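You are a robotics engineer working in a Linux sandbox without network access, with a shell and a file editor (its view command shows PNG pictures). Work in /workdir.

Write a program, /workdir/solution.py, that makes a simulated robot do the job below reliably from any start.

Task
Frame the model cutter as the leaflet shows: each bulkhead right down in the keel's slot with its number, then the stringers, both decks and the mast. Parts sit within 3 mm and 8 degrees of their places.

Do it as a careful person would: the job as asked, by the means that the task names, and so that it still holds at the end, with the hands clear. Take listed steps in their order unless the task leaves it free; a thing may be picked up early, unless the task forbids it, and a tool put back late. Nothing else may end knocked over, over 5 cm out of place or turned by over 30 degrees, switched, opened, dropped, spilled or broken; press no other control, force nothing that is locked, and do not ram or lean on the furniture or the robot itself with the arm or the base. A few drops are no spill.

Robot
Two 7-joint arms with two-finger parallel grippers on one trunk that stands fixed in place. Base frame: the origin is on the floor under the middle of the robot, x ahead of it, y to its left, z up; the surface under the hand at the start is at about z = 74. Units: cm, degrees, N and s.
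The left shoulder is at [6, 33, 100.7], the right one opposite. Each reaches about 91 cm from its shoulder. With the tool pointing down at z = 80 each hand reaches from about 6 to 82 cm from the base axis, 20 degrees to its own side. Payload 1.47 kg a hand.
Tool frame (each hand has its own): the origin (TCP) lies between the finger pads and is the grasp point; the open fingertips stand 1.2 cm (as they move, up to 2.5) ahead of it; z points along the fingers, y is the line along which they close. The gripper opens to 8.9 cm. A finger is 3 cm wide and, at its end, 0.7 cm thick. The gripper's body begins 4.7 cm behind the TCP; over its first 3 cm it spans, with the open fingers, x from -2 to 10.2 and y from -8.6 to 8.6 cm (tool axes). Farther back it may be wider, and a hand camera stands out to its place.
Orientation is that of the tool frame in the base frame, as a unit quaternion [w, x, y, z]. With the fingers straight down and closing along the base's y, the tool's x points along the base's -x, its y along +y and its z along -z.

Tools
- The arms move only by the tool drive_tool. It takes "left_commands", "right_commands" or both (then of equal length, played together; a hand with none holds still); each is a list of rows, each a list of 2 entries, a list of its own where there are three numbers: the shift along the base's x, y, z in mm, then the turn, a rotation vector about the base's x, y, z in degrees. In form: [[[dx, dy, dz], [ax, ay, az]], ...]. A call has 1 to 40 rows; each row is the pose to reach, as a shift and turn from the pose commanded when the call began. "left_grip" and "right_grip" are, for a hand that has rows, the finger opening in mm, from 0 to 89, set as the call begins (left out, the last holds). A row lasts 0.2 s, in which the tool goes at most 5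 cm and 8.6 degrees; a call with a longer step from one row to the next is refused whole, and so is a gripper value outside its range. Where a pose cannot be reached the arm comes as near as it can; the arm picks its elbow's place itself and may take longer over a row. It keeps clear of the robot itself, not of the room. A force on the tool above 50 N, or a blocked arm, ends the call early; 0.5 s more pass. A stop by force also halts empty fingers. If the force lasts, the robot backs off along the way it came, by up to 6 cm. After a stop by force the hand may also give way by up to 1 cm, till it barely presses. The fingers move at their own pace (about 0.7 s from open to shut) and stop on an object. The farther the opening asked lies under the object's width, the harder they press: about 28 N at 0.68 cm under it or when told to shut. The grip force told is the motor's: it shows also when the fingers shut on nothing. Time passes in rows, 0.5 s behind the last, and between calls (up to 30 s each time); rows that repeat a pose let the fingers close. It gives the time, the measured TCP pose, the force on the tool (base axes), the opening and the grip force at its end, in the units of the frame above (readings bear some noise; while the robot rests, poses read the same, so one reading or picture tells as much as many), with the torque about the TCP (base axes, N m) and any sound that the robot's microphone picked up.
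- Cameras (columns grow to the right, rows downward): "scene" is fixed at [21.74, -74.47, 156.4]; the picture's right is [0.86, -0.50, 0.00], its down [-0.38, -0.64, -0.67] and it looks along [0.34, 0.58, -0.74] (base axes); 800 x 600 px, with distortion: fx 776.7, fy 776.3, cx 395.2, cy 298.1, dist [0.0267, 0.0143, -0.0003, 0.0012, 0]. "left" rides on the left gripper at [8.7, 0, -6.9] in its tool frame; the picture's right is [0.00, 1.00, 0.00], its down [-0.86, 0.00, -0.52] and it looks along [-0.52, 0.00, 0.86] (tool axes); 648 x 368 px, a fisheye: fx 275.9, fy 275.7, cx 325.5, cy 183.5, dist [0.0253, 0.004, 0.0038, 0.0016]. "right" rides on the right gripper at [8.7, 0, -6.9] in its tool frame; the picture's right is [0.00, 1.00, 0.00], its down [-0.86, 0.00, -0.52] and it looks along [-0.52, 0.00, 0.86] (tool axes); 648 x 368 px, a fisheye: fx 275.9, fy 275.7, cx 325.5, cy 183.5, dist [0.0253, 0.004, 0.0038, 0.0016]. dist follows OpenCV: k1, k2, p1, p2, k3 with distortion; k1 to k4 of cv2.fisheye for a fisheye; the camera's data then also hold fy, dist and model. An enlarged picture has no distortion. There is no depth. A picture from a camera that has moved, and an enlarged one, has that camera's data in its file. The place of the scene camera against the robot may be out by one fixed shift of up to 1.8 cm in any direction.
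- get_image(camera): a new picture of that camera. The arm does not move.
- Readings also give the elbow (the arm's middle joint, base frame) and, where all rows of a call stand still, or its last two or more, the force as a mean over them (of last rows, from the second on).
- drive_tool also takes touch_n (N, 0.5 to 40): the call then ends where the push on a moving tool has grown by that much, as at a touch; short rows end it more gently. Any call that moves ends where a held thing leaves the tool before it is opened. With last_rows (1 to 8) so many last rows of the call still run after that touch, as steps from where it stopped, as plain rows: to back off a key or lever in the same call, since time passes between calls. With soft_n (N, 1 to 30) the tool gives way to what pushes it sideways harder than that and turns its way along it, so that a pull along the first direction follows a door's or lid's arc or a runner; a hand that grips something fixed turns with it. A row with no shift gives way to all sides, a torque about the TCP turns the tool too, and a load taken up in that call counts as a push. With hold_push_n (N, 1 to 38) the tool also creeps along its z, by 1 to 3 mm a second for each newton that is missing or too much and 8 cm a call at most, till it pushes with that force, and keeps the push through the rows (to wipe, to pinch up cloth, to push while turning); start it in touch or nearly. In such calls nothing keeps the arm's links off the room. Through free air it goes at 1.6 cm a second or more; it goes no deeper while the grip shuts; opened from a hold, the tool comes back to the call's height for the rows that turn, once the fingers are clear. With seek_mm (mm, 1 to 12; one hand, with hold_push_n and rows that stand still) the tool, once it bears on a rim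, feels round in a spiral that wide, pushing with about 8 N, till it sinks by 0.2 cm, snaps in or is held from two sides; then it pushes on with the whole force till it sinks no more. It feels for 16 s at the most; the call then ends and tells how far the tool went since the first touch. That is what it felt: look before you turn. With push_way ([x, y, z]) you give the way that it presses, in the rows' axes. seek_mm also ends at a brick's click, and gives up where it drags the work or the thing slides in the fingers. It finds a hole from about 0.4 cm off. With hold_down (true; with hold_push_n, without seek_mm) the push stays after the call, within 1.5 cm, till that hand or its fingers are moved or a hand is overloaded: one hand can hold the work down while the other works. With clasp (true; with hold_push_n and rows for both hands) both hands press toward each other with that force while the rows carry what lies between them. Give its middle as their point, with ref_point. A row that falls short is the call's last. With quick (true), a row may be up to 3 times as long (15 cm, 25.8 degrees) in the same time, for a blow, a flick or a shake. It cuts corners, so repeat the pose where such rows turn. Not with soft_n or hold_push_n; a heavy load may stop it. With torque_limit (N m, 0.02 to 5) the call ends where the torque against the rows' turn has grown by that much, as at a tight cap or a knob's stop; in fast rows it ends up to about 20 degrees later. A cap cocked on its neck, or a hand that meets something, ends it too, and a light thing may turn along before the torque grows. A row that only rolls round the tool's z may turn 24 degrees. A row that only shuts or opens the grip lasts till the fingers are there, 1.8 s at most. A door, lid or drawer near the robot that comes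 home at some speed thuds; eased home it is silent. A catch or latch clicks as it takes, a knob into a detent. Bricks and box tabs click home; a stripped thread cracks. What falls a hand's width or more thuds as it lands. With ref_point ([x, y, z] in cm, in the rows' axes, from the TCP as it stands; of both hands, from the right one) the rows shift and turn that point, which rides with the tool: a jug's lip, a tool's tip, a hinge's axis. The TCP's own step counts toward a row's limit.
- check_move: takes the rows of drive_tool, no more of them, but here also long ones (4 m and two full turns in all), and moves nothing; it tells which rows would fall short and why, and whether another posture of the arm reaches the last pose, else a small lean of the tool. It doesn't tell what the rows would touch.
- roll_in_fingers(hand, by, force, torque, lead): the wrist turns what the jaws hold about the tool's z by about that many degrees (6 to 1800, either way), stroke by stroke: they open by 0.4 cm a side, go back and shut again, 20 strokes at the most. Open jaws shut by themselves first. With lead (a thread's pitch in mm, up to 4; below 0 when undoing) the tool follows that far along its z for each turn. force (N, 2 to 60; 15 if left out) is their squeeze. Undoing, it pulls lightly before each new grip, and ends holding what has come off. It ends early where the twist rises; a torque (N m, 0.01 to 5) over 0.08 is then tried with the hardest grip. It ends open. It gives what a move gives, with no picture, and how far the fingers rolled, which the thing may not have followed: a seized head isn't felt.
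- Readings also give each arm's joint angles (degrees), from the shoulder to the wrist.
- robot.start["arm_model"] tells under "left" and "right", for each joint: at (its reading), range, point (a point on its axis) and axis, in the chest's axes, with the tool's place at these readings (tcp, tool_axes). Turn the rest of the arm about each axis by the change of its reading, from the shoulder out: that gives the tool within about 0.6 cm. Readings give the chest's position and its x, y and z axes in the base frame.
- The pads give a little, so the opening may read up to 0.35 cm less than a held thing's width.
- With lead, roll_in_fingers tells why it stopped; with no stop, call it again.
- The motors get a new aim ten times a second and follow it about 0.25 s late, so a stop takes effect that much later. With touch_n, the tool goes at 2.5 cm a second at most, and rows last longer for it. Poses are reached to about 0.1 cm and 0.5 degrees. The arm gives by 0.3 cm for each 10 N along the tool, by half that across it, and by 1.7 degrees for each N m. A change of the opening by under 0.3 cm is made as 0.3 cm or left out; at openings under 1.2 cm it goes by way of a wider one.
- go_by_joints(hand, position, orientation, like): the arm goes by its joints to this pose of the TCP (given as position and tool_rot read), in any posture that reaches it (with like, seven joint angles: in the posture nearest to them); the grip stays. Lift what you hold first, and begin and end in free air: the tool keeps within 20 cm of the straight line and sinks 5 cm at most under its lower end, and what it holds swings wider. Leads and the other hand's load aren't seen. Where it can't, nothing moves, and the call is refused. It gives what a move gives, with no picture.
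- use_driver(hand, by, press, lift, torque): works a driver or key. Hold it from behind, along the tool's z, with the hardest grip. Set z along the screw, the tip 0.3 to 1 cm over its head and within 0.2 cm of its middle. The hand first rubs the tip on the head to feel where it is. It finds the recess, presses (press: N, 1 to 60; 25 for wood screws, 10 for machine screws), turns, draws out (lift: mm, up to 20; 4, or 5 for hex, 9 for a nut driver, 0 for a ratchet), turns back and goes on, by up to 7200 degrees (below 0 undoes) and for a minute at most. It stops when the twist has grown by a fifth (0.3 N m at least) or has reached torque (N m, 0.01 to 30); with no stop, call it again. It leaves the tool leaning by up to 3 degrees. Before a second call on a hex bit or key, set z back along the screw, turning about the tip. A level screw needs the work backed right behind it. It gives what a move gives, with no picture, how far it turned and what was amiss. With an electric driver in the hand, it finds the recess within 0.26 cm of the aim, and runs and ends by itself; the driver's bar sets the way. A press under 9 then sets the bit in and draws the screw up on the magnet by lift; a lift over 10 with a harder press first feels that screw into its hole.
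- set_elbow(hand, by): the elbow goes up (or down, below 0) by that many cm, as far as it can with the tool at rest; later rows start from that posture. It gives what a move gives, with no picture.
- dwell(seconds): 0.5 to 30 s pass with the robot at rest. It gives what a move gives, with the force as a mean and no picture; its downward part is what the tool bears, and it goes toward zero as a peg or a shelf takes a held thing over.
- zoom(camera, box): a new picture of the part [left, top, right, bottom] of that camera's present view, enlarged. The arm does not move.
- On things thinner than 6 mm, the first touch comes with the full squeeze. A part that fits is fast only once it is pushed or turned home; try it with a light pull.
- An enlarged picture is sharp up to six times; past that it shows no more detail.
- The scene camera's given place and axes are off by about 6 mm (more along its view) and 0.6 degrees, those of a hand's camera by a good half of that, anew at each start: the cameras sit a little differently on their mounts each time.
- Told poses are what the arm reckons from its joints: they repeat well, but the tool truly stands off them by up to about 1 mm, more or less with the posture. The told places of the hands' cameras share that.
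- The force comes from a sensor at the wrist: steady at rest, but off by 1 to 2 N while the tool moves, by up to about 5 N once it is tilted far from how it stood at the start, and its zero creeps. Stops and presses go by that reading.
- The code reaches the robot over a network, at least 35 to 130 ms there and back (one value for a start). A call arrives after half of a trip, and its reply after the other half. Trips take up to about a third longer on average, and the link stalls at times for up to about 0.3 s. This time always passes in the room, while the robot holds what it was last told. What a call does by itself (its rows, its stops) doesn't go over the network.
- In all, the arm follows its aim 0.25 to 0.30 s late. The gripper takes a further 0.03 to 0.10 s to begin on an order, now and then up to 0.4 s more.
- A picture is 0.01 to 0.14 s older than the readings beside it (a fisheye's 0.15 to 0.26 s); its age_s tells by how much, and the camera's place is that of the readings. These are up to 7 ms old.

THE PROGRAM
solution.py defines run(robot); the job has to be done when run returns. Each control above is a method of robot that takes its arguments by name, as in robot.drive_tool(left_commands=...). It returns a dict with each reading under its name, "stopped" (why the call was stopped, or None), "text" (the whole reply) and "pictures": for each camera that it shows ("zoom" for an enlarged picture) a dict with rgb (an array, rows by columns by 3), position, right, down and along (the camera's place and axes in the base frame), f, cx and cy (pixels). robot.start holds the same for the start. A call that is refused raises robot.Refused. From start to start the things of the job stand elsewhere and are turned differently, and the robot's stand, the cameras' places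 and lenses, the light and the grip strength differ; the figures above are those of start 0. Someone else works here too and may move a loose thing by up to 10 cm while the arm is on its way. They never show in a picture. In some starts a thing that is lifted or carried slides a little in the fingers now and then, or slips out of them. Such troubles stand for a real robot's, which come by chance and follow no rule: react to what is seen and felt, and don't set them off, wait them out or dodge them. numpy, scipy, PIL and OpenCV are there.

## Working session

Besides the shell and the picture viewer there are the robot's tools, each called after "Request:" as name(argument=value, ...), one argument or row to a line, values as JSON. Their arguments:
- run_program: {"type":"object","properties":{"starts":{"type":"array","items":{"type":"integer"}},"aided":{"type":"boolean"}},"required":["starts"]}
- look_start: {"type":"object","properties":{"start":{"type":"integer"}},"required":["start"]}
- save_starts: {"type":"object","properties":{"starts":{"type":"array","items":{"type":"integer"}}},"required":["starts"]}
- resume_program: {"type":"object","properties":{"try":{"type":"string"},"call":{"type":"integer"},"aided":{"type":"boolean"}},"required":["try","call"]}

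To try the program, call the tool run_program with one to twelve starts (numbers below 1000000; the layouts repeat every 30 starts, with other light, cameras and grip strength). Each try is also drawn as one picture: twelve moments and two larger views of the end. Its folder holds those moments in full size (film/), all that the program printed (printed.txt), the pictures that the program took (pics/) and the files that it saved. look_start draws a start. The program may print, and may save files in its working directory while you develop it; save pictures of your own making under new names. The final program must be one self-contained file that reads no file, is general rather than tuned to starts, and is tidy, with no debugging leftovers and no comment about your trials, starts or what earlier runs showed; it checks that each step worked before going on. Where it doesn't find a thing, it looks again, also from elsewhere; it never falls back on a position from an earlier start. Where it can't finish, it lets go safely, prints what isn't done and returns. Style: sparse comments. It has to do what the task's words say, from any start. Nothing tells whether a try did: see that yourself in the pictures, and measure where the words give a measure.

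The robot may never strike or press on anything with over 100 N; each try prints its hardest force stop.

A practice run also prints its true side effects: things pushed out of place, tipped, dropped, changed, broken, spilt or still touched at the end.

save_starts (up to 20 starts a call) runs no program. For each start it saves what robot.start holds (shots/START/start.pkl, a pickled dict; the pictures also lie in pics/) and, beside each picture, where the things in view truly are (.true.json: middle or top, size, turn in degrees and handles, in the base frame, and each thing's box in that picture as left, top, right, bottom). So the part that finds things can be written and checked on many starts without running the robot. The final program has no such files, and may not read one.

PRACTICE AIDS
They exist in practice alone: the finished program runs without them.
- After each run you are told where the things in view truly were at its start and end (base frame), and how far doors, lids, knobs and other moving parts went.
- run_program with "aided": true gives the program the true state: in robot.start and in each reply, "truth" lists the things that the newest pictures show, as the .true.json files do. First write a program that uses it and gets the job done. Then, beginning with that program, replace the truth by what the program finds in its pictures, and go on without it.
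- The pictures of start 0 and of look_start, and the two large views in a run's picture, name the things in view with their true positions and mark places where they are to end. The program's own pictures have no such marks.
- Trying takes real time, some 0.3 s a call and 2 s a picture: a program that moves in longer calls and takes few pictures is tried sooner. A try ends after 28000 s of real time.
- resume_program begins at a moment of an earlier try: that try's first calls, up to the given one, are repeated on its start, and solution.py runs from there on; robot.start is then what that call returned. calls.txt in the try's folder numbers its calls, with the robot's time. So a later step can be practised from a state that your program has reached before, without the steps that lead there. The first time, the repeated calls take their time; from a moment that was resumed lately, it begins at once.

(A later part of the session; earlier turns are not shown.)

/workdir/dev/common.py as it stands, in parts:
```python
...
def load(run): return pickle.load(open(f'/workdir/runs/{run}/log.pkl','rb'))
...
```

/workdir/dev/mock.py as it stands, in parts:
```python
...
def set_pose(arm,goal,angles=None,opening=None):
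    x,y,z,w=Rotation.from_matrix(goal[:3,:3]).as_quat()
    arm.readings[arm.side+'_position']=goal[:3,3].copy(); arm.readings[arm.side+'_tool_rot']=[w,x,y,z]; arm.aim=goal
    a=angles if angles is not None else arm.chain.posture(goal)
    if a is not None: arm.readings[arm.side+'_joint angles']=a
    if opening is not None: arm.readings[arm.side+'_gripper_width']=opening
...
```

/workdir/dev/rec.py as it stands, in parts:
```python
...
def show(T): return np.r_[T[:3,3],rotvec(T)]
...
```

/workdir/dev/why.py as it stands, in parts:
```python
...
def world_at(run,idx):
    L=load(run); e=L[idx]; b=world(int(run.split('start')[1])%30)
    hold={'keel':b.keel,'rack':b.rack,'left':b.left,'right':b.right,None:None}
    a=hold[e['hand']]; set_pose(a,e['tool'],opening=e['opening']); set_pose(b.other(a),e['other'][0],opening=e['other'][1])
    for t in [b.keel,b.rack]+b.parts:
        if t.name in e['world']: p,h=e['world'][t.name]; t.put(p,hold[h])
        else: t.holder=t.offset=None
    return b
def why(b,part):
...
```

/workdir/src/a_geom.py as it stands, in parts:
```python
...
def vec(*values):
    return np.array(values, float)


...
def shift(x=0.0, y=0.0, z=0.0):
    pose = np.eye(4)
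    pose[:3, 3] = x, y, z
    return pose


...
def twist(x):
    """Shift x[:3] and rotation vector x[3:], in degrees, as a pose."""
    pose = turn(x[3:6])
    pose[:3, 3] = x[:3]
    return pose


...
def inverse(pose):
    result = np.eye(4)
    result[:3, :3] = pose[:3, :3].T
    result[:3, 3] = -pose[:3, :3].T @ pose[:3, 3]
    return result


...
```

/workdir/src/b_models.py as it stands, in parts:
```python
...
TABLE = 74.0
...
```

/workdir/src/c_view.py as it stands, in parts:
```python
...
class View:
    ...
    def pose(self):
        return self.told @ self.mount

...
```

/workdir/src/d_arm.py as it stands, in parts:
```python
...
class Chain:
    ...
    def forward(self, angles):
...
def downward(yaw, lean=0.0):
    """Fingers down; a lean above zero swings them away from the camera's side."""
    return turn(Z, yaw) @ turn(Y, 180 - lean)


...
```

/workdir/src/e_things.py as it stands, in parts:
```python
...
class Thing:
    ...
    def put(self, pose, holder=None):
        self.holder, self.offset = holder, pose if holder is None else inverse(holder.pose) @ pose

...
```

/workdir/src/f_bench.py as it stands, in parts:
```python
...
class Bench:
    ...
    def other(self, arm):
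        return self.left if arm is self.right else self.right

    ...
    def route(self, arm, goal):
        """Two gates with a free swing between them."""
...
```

View /workdir/dev/m.png

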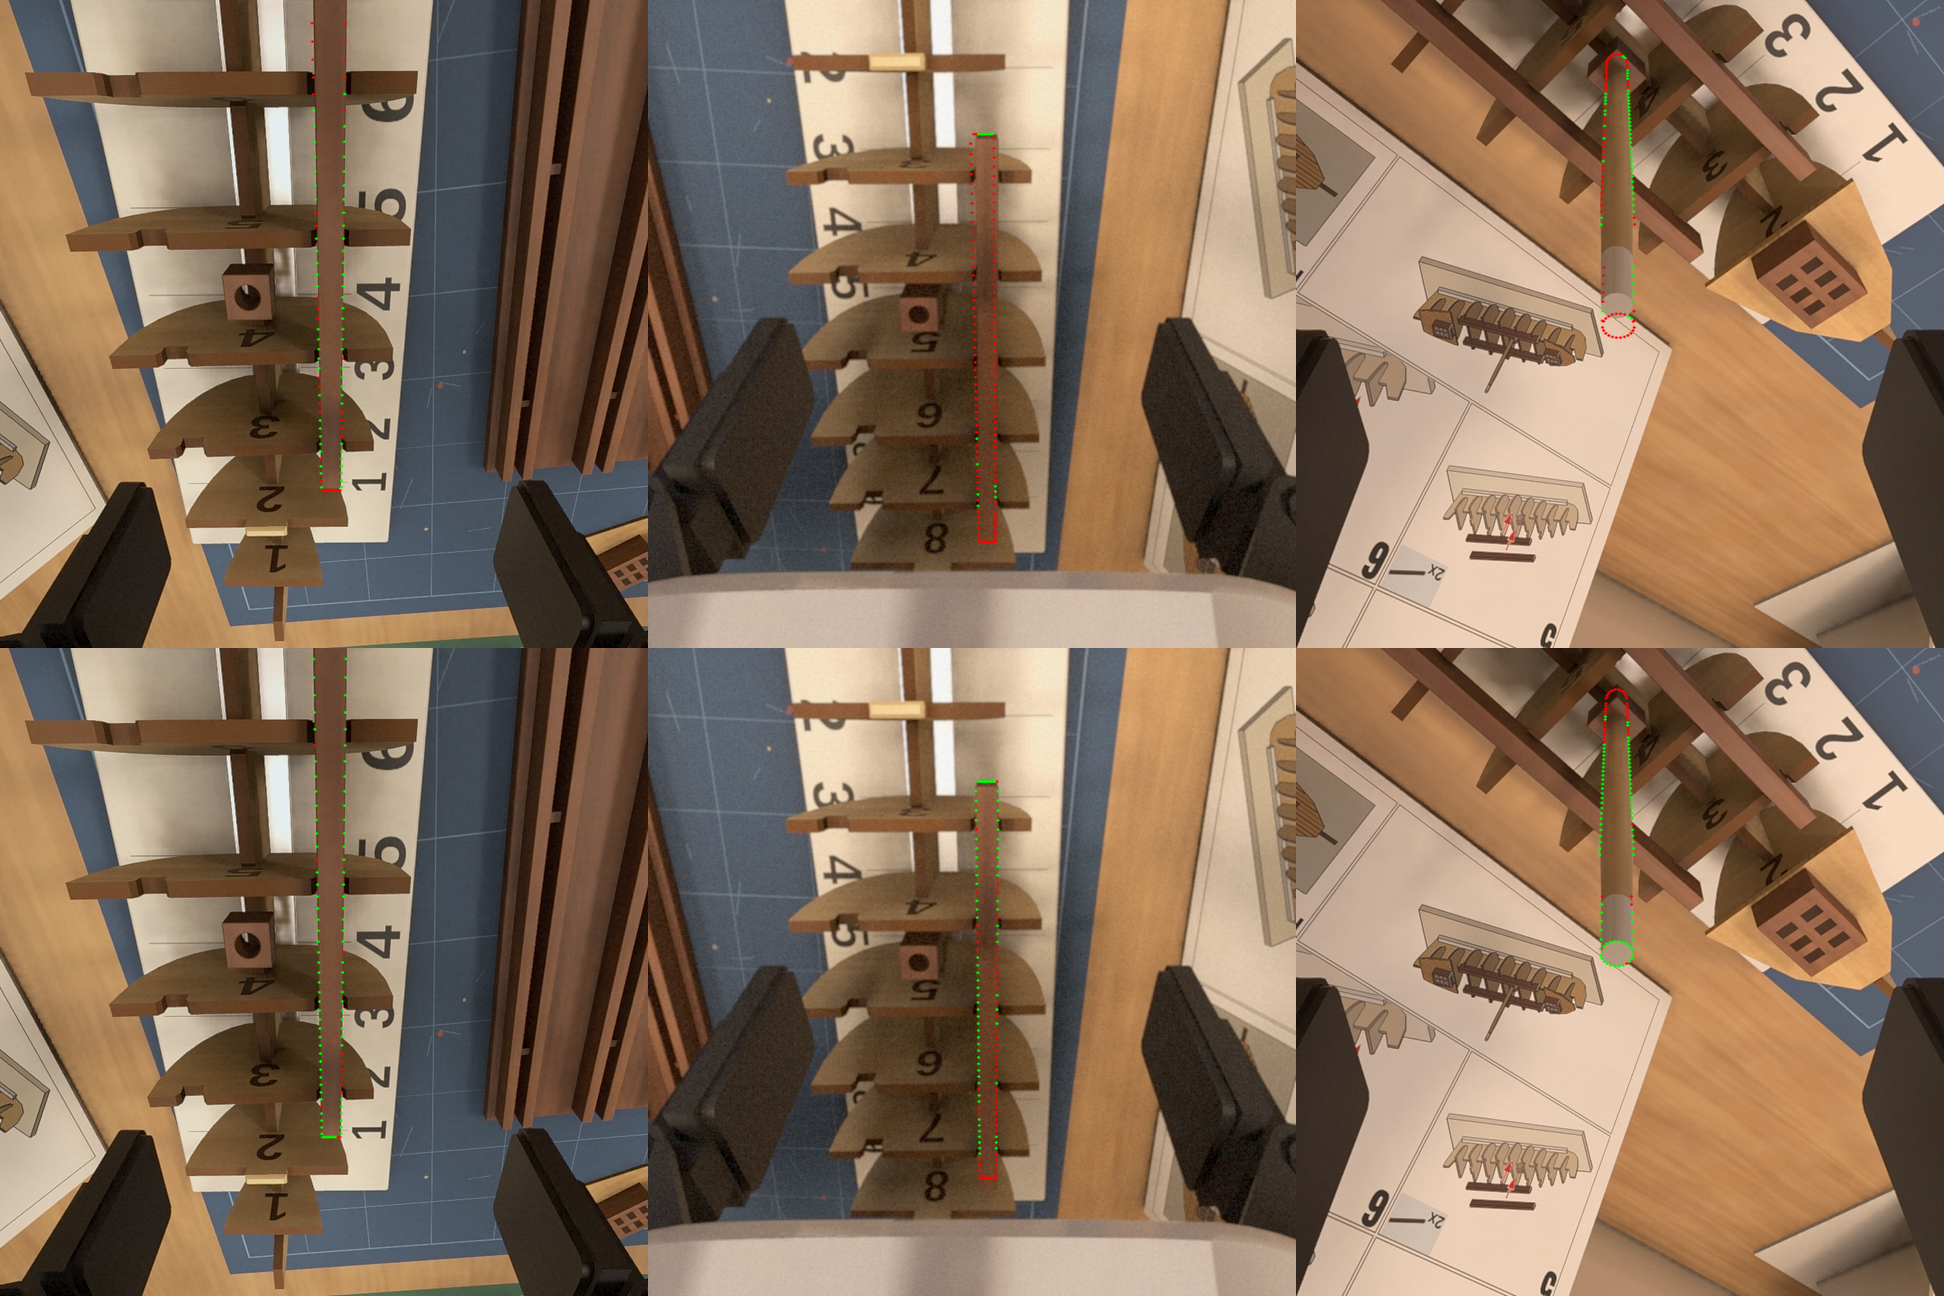

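```bash
cd /workdir; sed -n 224,231p runs/020_start3/notes.txt | cut -c1-140; for s in 16 22 14; do grep -A7 "PICK mast" runs/020_start$s/notes.txt | grep push | cut -c1-140;  grep "SEATED mast" runs/020_start$s/notes.txt; done; stat -c '%y %n' runs/018_*/log.pkl runs/020_*/log.pkl | cut -c12-19,36- | sort; cat > /tmp/r.py <<'EOF'
sys_argv=1
import sys; sys.argv.append('x')
exec(open('/workdir/dev/why.py').read())
b=world_at('020_start22',73); part=b.stringers[1]
L=load('020_start22'); arm=b.left; print(L[73]['hand'])
a=b.left if L[73]['hand']=='left' else b.right
set_pose(a,shift(z=8)@a.pose@shift(z=8),opening=.8); part.put(shift(z=8)@part.pose,a)
set_pose(b.other(a),shift(38,np.sign(b.other(a).shoulder[1])*44,TABLE+34)@downward(180))
goal=twist(vec(44.06,3.3,96.99,-89.63,0,8.19))@inverse(part.offset)
print(goal[:3],a.angles)
st,sp,an=b.route(a,goal); print(show(st),show(sp),an)
for s in np.linspace(0,1,9):
    p,pts,_=a.chain.forward(a.angles+s*(an-a.angles)); print(p[:3,3],pts[3],pts[5])
EOF
python /tmp/r.py; grep -c . runs/020_start22/calls.txt; awk '$2>719 && $2<742' runs/020_start22/calls.txt | tr '\n' ';'
```

```text
[110 922]   rack 0.80 [-0.01 -0.26 0 -0.05 -0 0.42]
[110 931] grasp None 0.80 0.80 [-0.05 0.02 -0.05 0.11 0.05 -0.03] [0 0.1 0.7]
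[111 942] held mast 0.80 [-0 -0.05 -0.02 -0.2 0.08 -0]
[111 942]   keel 0.89 [0.07 0.16 0 -0.02 0.01 0.14]
[112 946] held mast 0.88 [-0 -0.05 -0.02 -0.24 0.07 -0]
[112 946]   keel 0.88 [-0.01 -0 0.02 0 0 0.03]
[112 954]   push [0 0] 0.00 [0.14 -0.07 -0.03 0.07 -0.27 -0.19] [-0.1 0.1 1] True
[113 959] SEATED mast 0.81 [-0.5 -0.01 -0 0.09 -0 0]
[97 897] SEATED mast 0.88 [0 0 -0 0.01 0.05 -0]
[99 906] SEATED mast 0.86 [0.2 -0.09 -0.1 0 -0.04 0]
[103 1018] SEATED mast 0.80 [-0 -0.02 -0 0.11 -0.06 -0.01]
[105 1029] SEATED mast 0.89 [-0.03 -0.06 0.3 0.02 -0.09 0.01]
[107 1041] SEATED mast 0.81 [-0.02 -0 -0 0.03 -0.2 -0.01]
[85 827] SEATED mast 0.84 [-0 0 -0 0.02 -0.09 0]
[87 843] SEATED mast 0.83 [-0.03 0.01 -0 -0.02 -0.08 -0.01]
02:42:25 runs/018_start4/log.pkl
02:43:02 runs/018_start22/log.pkl
02:46:33 runs/018_start3/log.pkl
02:47:23 runs/018_start7/log.pkl
03:05:51 runs/020_start14/log.pkl
03:07:52 runs/020_start16/log.pkl
03:10:02 runs/020_start22/log.pkl
03:29:36 runs/020_start3/log.pkl
03:42:50 runs/020_start4/log.pkl
05:33:22 runs/020_start1/log.pkl
left
[[-0.992 -0.091  0.09  45.795]
 [-0.09  -0.003 -0.996  6.08 ]
 [ 0.09  -0.996 -0.006 96.854]] [ 16.402  45.884   0.     70.117  -0.108  63.865 -28.096]
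[  69.803   14.281  100.633 -166.481   68.139   -0.18 ] [  45.795    6.08   100.838   11.498 -127.093  126.908] [  4.823   2.286   0.    140.719  97.79   83.78  131.778]
[69.821 14.289 84.61 ] [ 29.668  26.04  117.321] [ 62.455  16.4   109.274]
[64.787 13.082 84.605] [ 28.203  27.076 119.591] [ 60.709  18.404 109.545]
[59.998 11.462 85.488] [ 26.5    28.082 121.69 ] [ 58.582  20.386 109.681]
[55.715  9.637 87.173] [ 24.574  29.037 123.599] [ 56.094  22.314 109.669]
[52.138  7.848 89.509] [ 22.446  29.924 125.302] [ 53.264  24.16  109.498]
[49.384  6.357 92.291] [ 20.137  30.724 126.782] [ 50.119  25.897 109.159]
[47.477  5.421 95.277] [ 17.671  31.423 128.026] [ 46.685  27.5   108.646]
[46.339  5.269 98.21 ] [ 15.075  32.007 129.023] [ 42.993  28.948 107.953]
[ 45.795   6.08  100.838] [ 12.375  32.465 129.764] [ 39.077  30.221 107.077]
526
365 720.4 s drive_tool;366 725.0 s drive_tool;367 727.4 s go_by_joints;368 728.6 s drive_tool;369 731.7 s drive_tool;370 734.9 s drive_tool;371 738.1 s drive_tool;
```

```bash
cd /workdir && wc -l src/*.py dev/*.py && cat src/a_geom.py src/b_models.py
```

```text
   248 src/a_geom.py
   105 src/b_models.py
   366 src/c_view.py
   184 src/d_arm.py
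   162 src/e_things.py
   138 src/f_bench.py
   168 src/g_survey.py
   124 src/h_plan.py
   328 src/i_build.py
    81 dev/common.py
    25 dev/e1.py
    18 dev/e10.py
    37 dev/e2.py
    49 dev/e3.py
    12 dev/e4.py
    11 dev/e5.py
    14 dev/e6.py
    30 dev/e7.py
    36 dev/e8.py
    16 dev/e9.py
     6 dev/full.py
    11 dev/lg.py
    68 dev/lib0.py
    52 dev/mock.py
    10 dev/mont.py
    15 dev/old_keel.py
    50 dev/rec.py
    19 dev/rect.py
    19 dev/sm.py
     6 dev/sub.py
    12 dev/sv.py
     5 dev/t.py
    19 dev/tab.py
    26 dev/why.py
  2470 total
"""Frames the model cutter: nine bulkheads, two stringers, both decks and the mast.

Every part has an edge model that is fitted to the hand cameras' pictures. Units: cm, degrees, N.
"""
import functools
import itertools

import cv2
import numpy as np
from scipy.optimize import least_squares, linear_sum_assignment
from scipy.spatial import cKDTree
from scipy.spatial.transform import Rotation

X, Y, Z = np.eye(3)


# ---------------------------------------------------------------- rigid motions

def first_item(pair):
    return pair[0]


def vec(*values):
    return np.array(values, float)


def unit(v):
    return v / (np.linalg.norm(v, axis=-1, keepdims=True) + 1e-12)


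def shift(x=0.0, y=0.0, z=0.0):
    pose = np.eye(4)
    pose[:3, 3] = x, y, z
    return pose


def turn(axis, degrees=1.0):
    pose = np.eye(4)
    pose[:3, :3] = cv2.Rodrigues(np.radians(degrees) * np.asarray(axis, float))[0]
    return pose


def twist(x):
    """Shift x[:3] and rotation vector x[3:], in degrees, as a pose."""
    pose = turn(x[3:6])
    pose[:3, 3] = x[:3]
    return pose


def frame_of(origin, axes):
    pose = shift(*origin)
    pose[:3, :3] = Rotation.from_matrix(np.array(axes, float).T).as_matrix()
    return pose


def turned(pose, rotation):
    """The pose turned about its own origin by a rotation given in the base's axes."""
    result = pose.copy()
    result[:3, :3] = rotation[:3, :3] @ pose[:3, :3]
    return result


def inverse(pose):
    result = np.eye(4)
    result[:3, :3] = pose[:3, :3].T
    result[:3, 3] = -pose[:3, :3].T @ pose[:3, 3]
    return result


def apply(pose, points):
    return np.asarray(points, float) @ pose[:3, :3].T + pose[:3, 3]


def rotvec(pose):
    return np.degrees(Rotation.from_matrix(pose[:3, :3]).as_rotvec())


def flat(x, y, z, yaw):
    return shift(x, y, z) @ turn(Z, yaw)


def heading(direction):
    return float(np.degrees(np.arctan2(direction[1], direction[0])))


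def wrap(degrees):
    return (degrees + 180) % 360 - 180


def angle_between(a, b):
    return float(np.degrees(np.arccos(np.clip(unit(a) @ unit(b), -1, 1))))


def swivel(a, b):
    """The least rotation that turns one direction into another."""
    return turn(unit(np.cross(a, b)), angle_between(a, b))


def about(point, rotation):
    return shift(*point) @ rotation @ shift(*-np.asarray(point))


def overlay(points, targets):
    """The level motion that lays points of the plane onto their targets."""
    a, b = (np.array(group) @ (1, 1j) for group in (points, targets))
    spin = np.exp(1j * np.angle(np.vdot(a - a.mean(), b - b.mean())))
    move = b.mean() - spin * a.mean()
    return flat(move.real, move.imag, 0, np.degrees(np.angle(spin)))


def gap(a, b):
    """Distance and angle between two poses."""
    return np.linalg.norm(a[:3, 3] - b[:3, 3]), np.linalg.norm(rotvec(inverse(a) @ b))


# ---------------------------------------------------------------- edge models

PLANES = {"xy": np.eye(4), "xz": turn(X, 90), "yz": turn(Z, 90) @ turn(X, 90)}


def rectangle(x0, x1, y0, y1):
    return [(x0, y0), (x1, y0), (x1, y1), (x0, y1)]


def circle(x, y, radius, corners=16):
    angles = np.arange(corners) * 2 * np.pi / corners
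    return np.c_[x + radius * np.cos(angles), y + radius * np.sin(angles)]


def mirrored(half):
    return list(half) + [(-x, y) for x, y in reversed(list(half))]


def anticlockwise(outline):
    a = np.array(outline, float)
    b = np.roll(a, -1, axis=0)
    return a if np.sum(a[:, 0] * b[:, 1] - a[:, 1] * b[:, 0]) > 0 else a[::-1]


class Shape:
    """Prisms that hide things, and points along the edges that show in pictures.

    A row of `edges` holds a point, the edge's direction and the normals of its two faces.
    """

    def __init__(self, spacing=0.2, least=1, mahogany=False):
        self.spacing, self.least, self.mahogany = spacing, least, mahogany
        self.edges = np.zeros((0, 4, 3))
        self.solids = []

    def _edge(self, a, b, first, second, weight=1):
        count = max(self.least, round(weight * np.linalg.norm(b - a) / self.spacing))
        rows = np.empty((count, 4, 3))
        rows[:, 0] = a + (np.arange(count)[:, None] + 0.5) / count * (b - a)
        rows[:, 1:] = unit(b - a), first, second
        return rows

    def _take(self, rows, pose):
        rows = rows @ pose[:3, :3].T
        rows[:, 0] += pose[:3, 3]
        self.edges = np.concatenate([self.edges, rows])

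    def prism(self, outline, low, high, plane="xy", rims=(-1, 1), sides=1):
        outline = anticlockwise(outline)
        self.solids.append((PLANES[plane], outline, low, high))
        a = np.c_[outline, np.zeros(len(outline))]
        b = np.roll(a, -1, axis=0)
        out = np.cross(unit(b - a), Z)
        rows = [np.zeros((0, 4, 3))]
        for k in range(len(a)):
            for side in rims:
                level = Z * (high if side > 0 else low)
                rows.append(self._edge(a[k] + level, b[k] + level, side * Z, out[k]))
            if sides:
                rows.append(self._edge(a[k] + Z * low, a[k] + Z * high, out[k - 1], out[k], sides))
        self._take(np.concatenate(rows), PLANES[plane])
        return self

    def block(self, outline, low, high, plane="xy"):
        return self.prism(outline, low, high, plane, rims=(), sides=0)

    def mark(self, outline, pose):
        """An outline drawn on the face whose frame is `pose`."""
        a = np.c_[outline, np.zeros(len(outline))]
        self._take(np.concatenate([self._edge(p, q, Z, Z) for p, q in zip(a, np.roll(a, -1, axis=0))]), pose)
        return self

    def add(self, other, pose=np.eye(4), edges=True):
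        self.solids += [(pose @ frame, outline, low, high) for frame, outline, low, high in other.solids]
        if edges:
            self._take(other.edges, pose)
        return self

    def corners(self):
        return np.concatenate([apply(frame, np.c_[outline, np.full(len(outline), level)])
                               for frame, outline, low, high in self.solids for level in (low, high)])

    def surface(self, spacing=0.45):
        """Points all over the solids."""
        points = []
        for frame, outline, low, high in self.solids:
            rim = np.concatenate([np.linspace(a, b, int(np.linalg.norm(b - a) / spacing) + 1, endpoint=False)
                                  for a, b in zip(outline, np.roll(outline, -1, axis=0))])
            grid = itertools.product(*[np.arange(a, b, spacing) for a, b in zip(outline.min(0), outline.max(0))])
            face = [point for point in grid if cv2.pointPolygonTest(np.float32(outline), point, False) > 0]
            layers = [(rim, z) for z in np.linspace(low, high, int((high - low) / spacing) + 2)]
            points += [apply(frame, np.c_[layer, np.full(len(layer), z)])
                       for layer, z in layers + [(face, low), (face, high)] if len(layer)]
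        return np.concatenate(points)

    def hides(self, points, eye):
        """Which points cannot be seen from the eye."""
        hidden = np.zeros(len(points), bool)
        for frame, outline, low, high in self.solids:
            back = inverse(frame)
            start = apply(back, points)
            ray = apply(back, eye) - start + 1e-9
            t0 = (np.r_[outline.min(0), low] - start) / ray
            t1 = (np.r_[outline.max(0), high] - start) / ray
            enter = np.maximum(np.minimum(t0, t1).max(1), 0)
            leave = np.minimum(np.maximum(t0, t1).min(1), 1)
            near = np.flatnonzero((enter < leave) & ~hidden)
            if not len(near):
                continue
            a = (start[near] + (enter[near, None] + 1e-6) * ray[near])[:, None, :2]
            d = ((leave - enter)[near, None] * ray[near])[:, None, :2]
            side, to = np.roll(outline, -1, axis=0) - outline, outline - a
            det = d[..., 0] * side[:, 1] - d[..., 1] * side[:, 0] + 1e-15
            along = (to[..., 0] * side[:, 1] - to[..., 1] * side[:, 0]) / det
            across = (to[..., 0] * d[..., 1] - to[..., 1] * d[..., 0]) / det
            crossed = (across >= 0) & (across < 1) & (along > 0)
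            hidden[near] = (crossed.sum(1) % 2 == 1) | (crossed & (along < 1)).any(1)
        return hidden

    def seen(self, eye):
        """The rows of `edges` that show from the eye."""
        edges = self.edges
        ray = unit(eye - edges[:, 0])
        first, second = (ray * edges[:, 2]).sum(1), (ray * edges[:, 3]).sum(1)
        bend = (edges[:, 2] * edges[:, 3]).sum(1)
        rim = first * second <= 0
        crease = (np.minimum(first, second) > 0.13) & ((bend < 0.85) | (bend > 0.99999))
        edges = edges[(rim | crease) & (np.abs((ray * edges[:, 1]).sum(1)) < 0.95)]
        return edges[~self.hides(lifted(edges), eye)]


def lifted(edges):
    return edges[:, 0] + 0.01 * (edges[:, 2] + edges[:, 3])


# ---------------------------------------------------------------- the kit

TABLE = 74.0
DECK_LEVEL = 9.2

# Number: width, height and fullness of the section.
BULKHEADS = {1: (4.8, 5.6, 1.3), 2: (7.2, 6.1, 1.55), 3: (9.0, 6.4, 1.9), 4: (10.0, 6.4, 2.3), 5: (10.6, 6.4, 2.5),
             6: (10.3, 6.4, 2.3), 7: (9.6, 6.3, 1.95), 8: (8.4, 6.0, 1.7), 9: (6.6, 5.5, 1.5)}

# Outlines of the numbers on the keel's board, in tenths of a millimetre.
DIGITS = {
    1: "-16,101 -68,69 -74,29 -25,67 -16,63 -17,-77 -21,-84 -71,-81 -71,-111 70,-111 72,-106 75,-81 26,-84 23,-78 "
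       "24,103",
    2: "-37,97 -61,78 -70,57 -77,44 -35,43 -21,69 5,72 23,63 29,39 19,18 -62,-59 -74,-83 -77,-111 68,-111 71,-106 "
       "73,-77 -16,-79 -32,-76 -14,-57 42,-10 59,10 67,31 66,64 52,86 30,98 -1,103",
    3: "-15,104 -47,95 -65,77 -76,53 -70,49 -36,47 -27,67 -10,74 7,73 19,65 26,48 22,26 6,15 -25,14 -25,-21 -17,-17 "
       "10,-20 25,-30 31,-45 28,-65 14,-78 -7,-81 -27,-74 -41,-49 -65,-52 -86,-48 -65,-87 -47,-102 -22,-110 11,-111 "
       "47,-101 69,-73 69,-33 51,-11 23,-3 60,21 66,55 58,79 40,95 17,103",
    4: "16,65 16,46 16,-36 11,-38 -54,-39 -48,-33 | 12,102 6,99 -82,-36 -83,-60 -78,-67 13,-66 17,-71 15,-110 "
       "21,-110 56,-113 52,-64 85,-70 83,-36 54,-40 54,98 49,102",
    5: "-62,102 -69,-17 -32,-15 -12,0 15,-1 33,-20 35,-50 26,-71 5,-81 -23,-76 -36,-54 -80,-56 -68,-77 -54,-96 "
       "-29,-109 9,-111 40,-103 61,-86 74,-62 75,-17 61,11 36,28 -2,32 -31,13 -26,69 -21,74 63,73 63,78 67,102",
    6: "-4,-3 21,-9 33,-34 29,-63 17,-76 5,-80 -10,-79 -25,-68 -33,-41 -28,-15 | 11,103 -26,98 -53,77 -69,41 -74,-3 "
       "-71,-45 -59,-79 -37,-102 -8,-111 24,-109 47,-98 63,-79 72,-48 68,-11 47,15 21,24 -8,23 -36,2 -38,11 -28,52 "
       "-12,70 13,71 30,52 69,55 57,76 42,93",
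    7: "64,102 -62,102 -75,107 -72,74 -73,69 13,69 35,72 -27,-31 -44,-107 -39,-111 -5,-111 0,-107 4,-70 21,-15 70,69 "
       "72,104",
    8: "-11,-13 16,-15 32,-31 32,-66 16,-84 -16,-84 -32,-68 -35,-37 -26,-22 | -16,75 10,76 27,63 28,28 12,13 -13,14 "
       "-28,28 -29,59 | -14,103 -49,91 -67,69 -70,43 -63,21 -36,0 -64,-18 -74,-40 -74,-64 -66,-84 -49,-100 -20,-110 "
       "20,-110 53,-98 72,-72 72,-32 56,-10 33,-3 65,25 68,59 56,83 33,99",
    9: "-6,72 17,67 32,37 27,5 2,-8 -21,-2 -33,20 -32,51 -21,66 | -15,102 -43,93 -62,76 -72,53 -72,10 -56,-20 "
       "-30,-35 7,-34 40,-6 29,-51 21,-69 4,-80 -20,-79 -34,-58 -70,-62 -65,-77 -47,-101 -21,-110 8,-111 38,-100 "
       "61,-70 71,-28 70,32 61,64 46,87 21,100",
}


def slot_of(number):
    return 4.0 * number - 20


def cut(middle, width, mouth, floor):
    """A chamfered slot in an outline that runs to the right."""
    left, right, throat = middle - width / 2, middle + width / 2, mouth - 0.225
    return [(left - 0.15, mouth), (left, throat), (left, floor), (right, floor), (right, throat), (right + 0.15, mouth)]


def keel_shape():
    """x runs from the bow to the stern; the origin is under the middle of the board."""
    bow = [(-15.5, 1.6), (-17.25, 2.0), (-19.0, 3.2), (-20.2, 5.6), (-20.7, 9.2), (-19.0, 9.2), (-17.6, 7.0)]
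    slots = [corner for number in BULKHEADS for corner in cut(slot_of(number), 0.536, 7.0, 5.0)]
    stern = [(17.6, 7.0), (18.6, 9.2), (20.0, 9.2), (20.0, 8.0), (18.5, 1.6)]
    shape = Shape().prism(bow + slots + stern, -0.25, 0.25, "xz")
    shape.prism(rectangle(-21.5, 21.5, -6.79, 6.79), 0, 1.48, rims=(1,), sides=0)
    shape.block(rectangle(-15.2, 18.2, -1.2, 1.2), 1.4, 2.4)
    shape.prism(rectangle(-2.8, -1.2, -0.8, 0.8), 7.0, 8.6).mark(circle(-2, 0, 0.45), shift(z=8.6))
    for number, text in DIGITS.items():
        for loop in text.split("|"):
            outline = np.array([pair.split(",") for pair in loop.split()], float) / 100
            shape.mark(outline, shift(slot_of(number), -5.2, 1.62))
    return shape


def bulkhead_shape(number):
    """The origin is the middle of the top edge; y is across the faces."""
    width, height, fullness = BULKHEADS[number]
    angles = np.linspace(0, np.pi / 2, 9)
    side = zip(0.8 + (width / 2 - 0.8) * np.cos(angles) ** (2 / fullness), -height * np.sin(angles) ** (2 / fullness))
    notch = cut(2.8, 0.87, 0, -0.7) if 3 <= number <= 7 else []
    slot = [(0.418, -height), (0.268, 0.225 - height), (0.268, -4.2)]
    shape = Shape(0.15).prism(mirrored(notch + list(side) + slot), -0.25, 0.25, "xz", sides=3)
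    if number in (2, 8):
        shape.prism(rectangle(-0.9, 0.9, -0.25, 0.25), 0, 0.4, rims=())
        shape.mark(rectangle(-0.8, 0.8, -0.15, 0.15), shift(z=0.6))
    return shape


def rack_shape():
    shape = Shape(0.3, mahogany=True)
    shape.prism(rectangle(-17.49, 17.49, -6.18, 6.18), 0, 0.74, rims=(1,), sides=0)
    for row, side in itertools.product((-4.8, 0, 4.8), (-1, 1)):
        shape.prism(rectangle(-17, 17, row + 0.33 * side, row + 0.9 * side), 0.7, 2.26, rims=(1,), sides=0)
    shape.prism(rectangle(17.5, 20.4, 3.4, 6.2), 0, 0.74, rims=(1,), sides=0)
    return shape.prism(circle(19, 4.8, 0.9), 0.7, 3.4, rims=(1,))


def stringer_shape():
    return Shape(0.35, 10, mahogany=True).prism(rectangle(-9.5, 9.5, -0.4, 0.4), 0, 1.4)


def deck_shape(half_outline, house):
    """x points to the stern; the origin is in the underside."""
    outline = half_outline + [(x, -y) for x, y in reversed(half_outline)]
    shape = Shape(0.15).prism(outline, 0, 0.3, rims=(1,), sides=0).mark(outline, turn(X, 180))
    shape.prism(rectangle(house - 1.85, house + 1.85, -1.4, 1.4), 0.3, 1.8)
    for x, y in itertools.product(house + vec(-0.925, 0, 0.925), (-0.6, 0.6)):
        shape.mark(rectangle(x - 0.25, x + 0.25, y - 0.4, y + 0.4), shift(z=1.82))
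    return shape


def mast_shape():
    """The origin is the middle of the foot."""
    shape = Shape(0.3).prism(circle(0, 0, 0.4, 24), 0, 11.6, rims=(-1,))
    return shape.block(circle(0, 0, 0.35), 11.6, 13).prism(circle(0, 0, 0.31, 24), 13, 15, rims=(1,))
```

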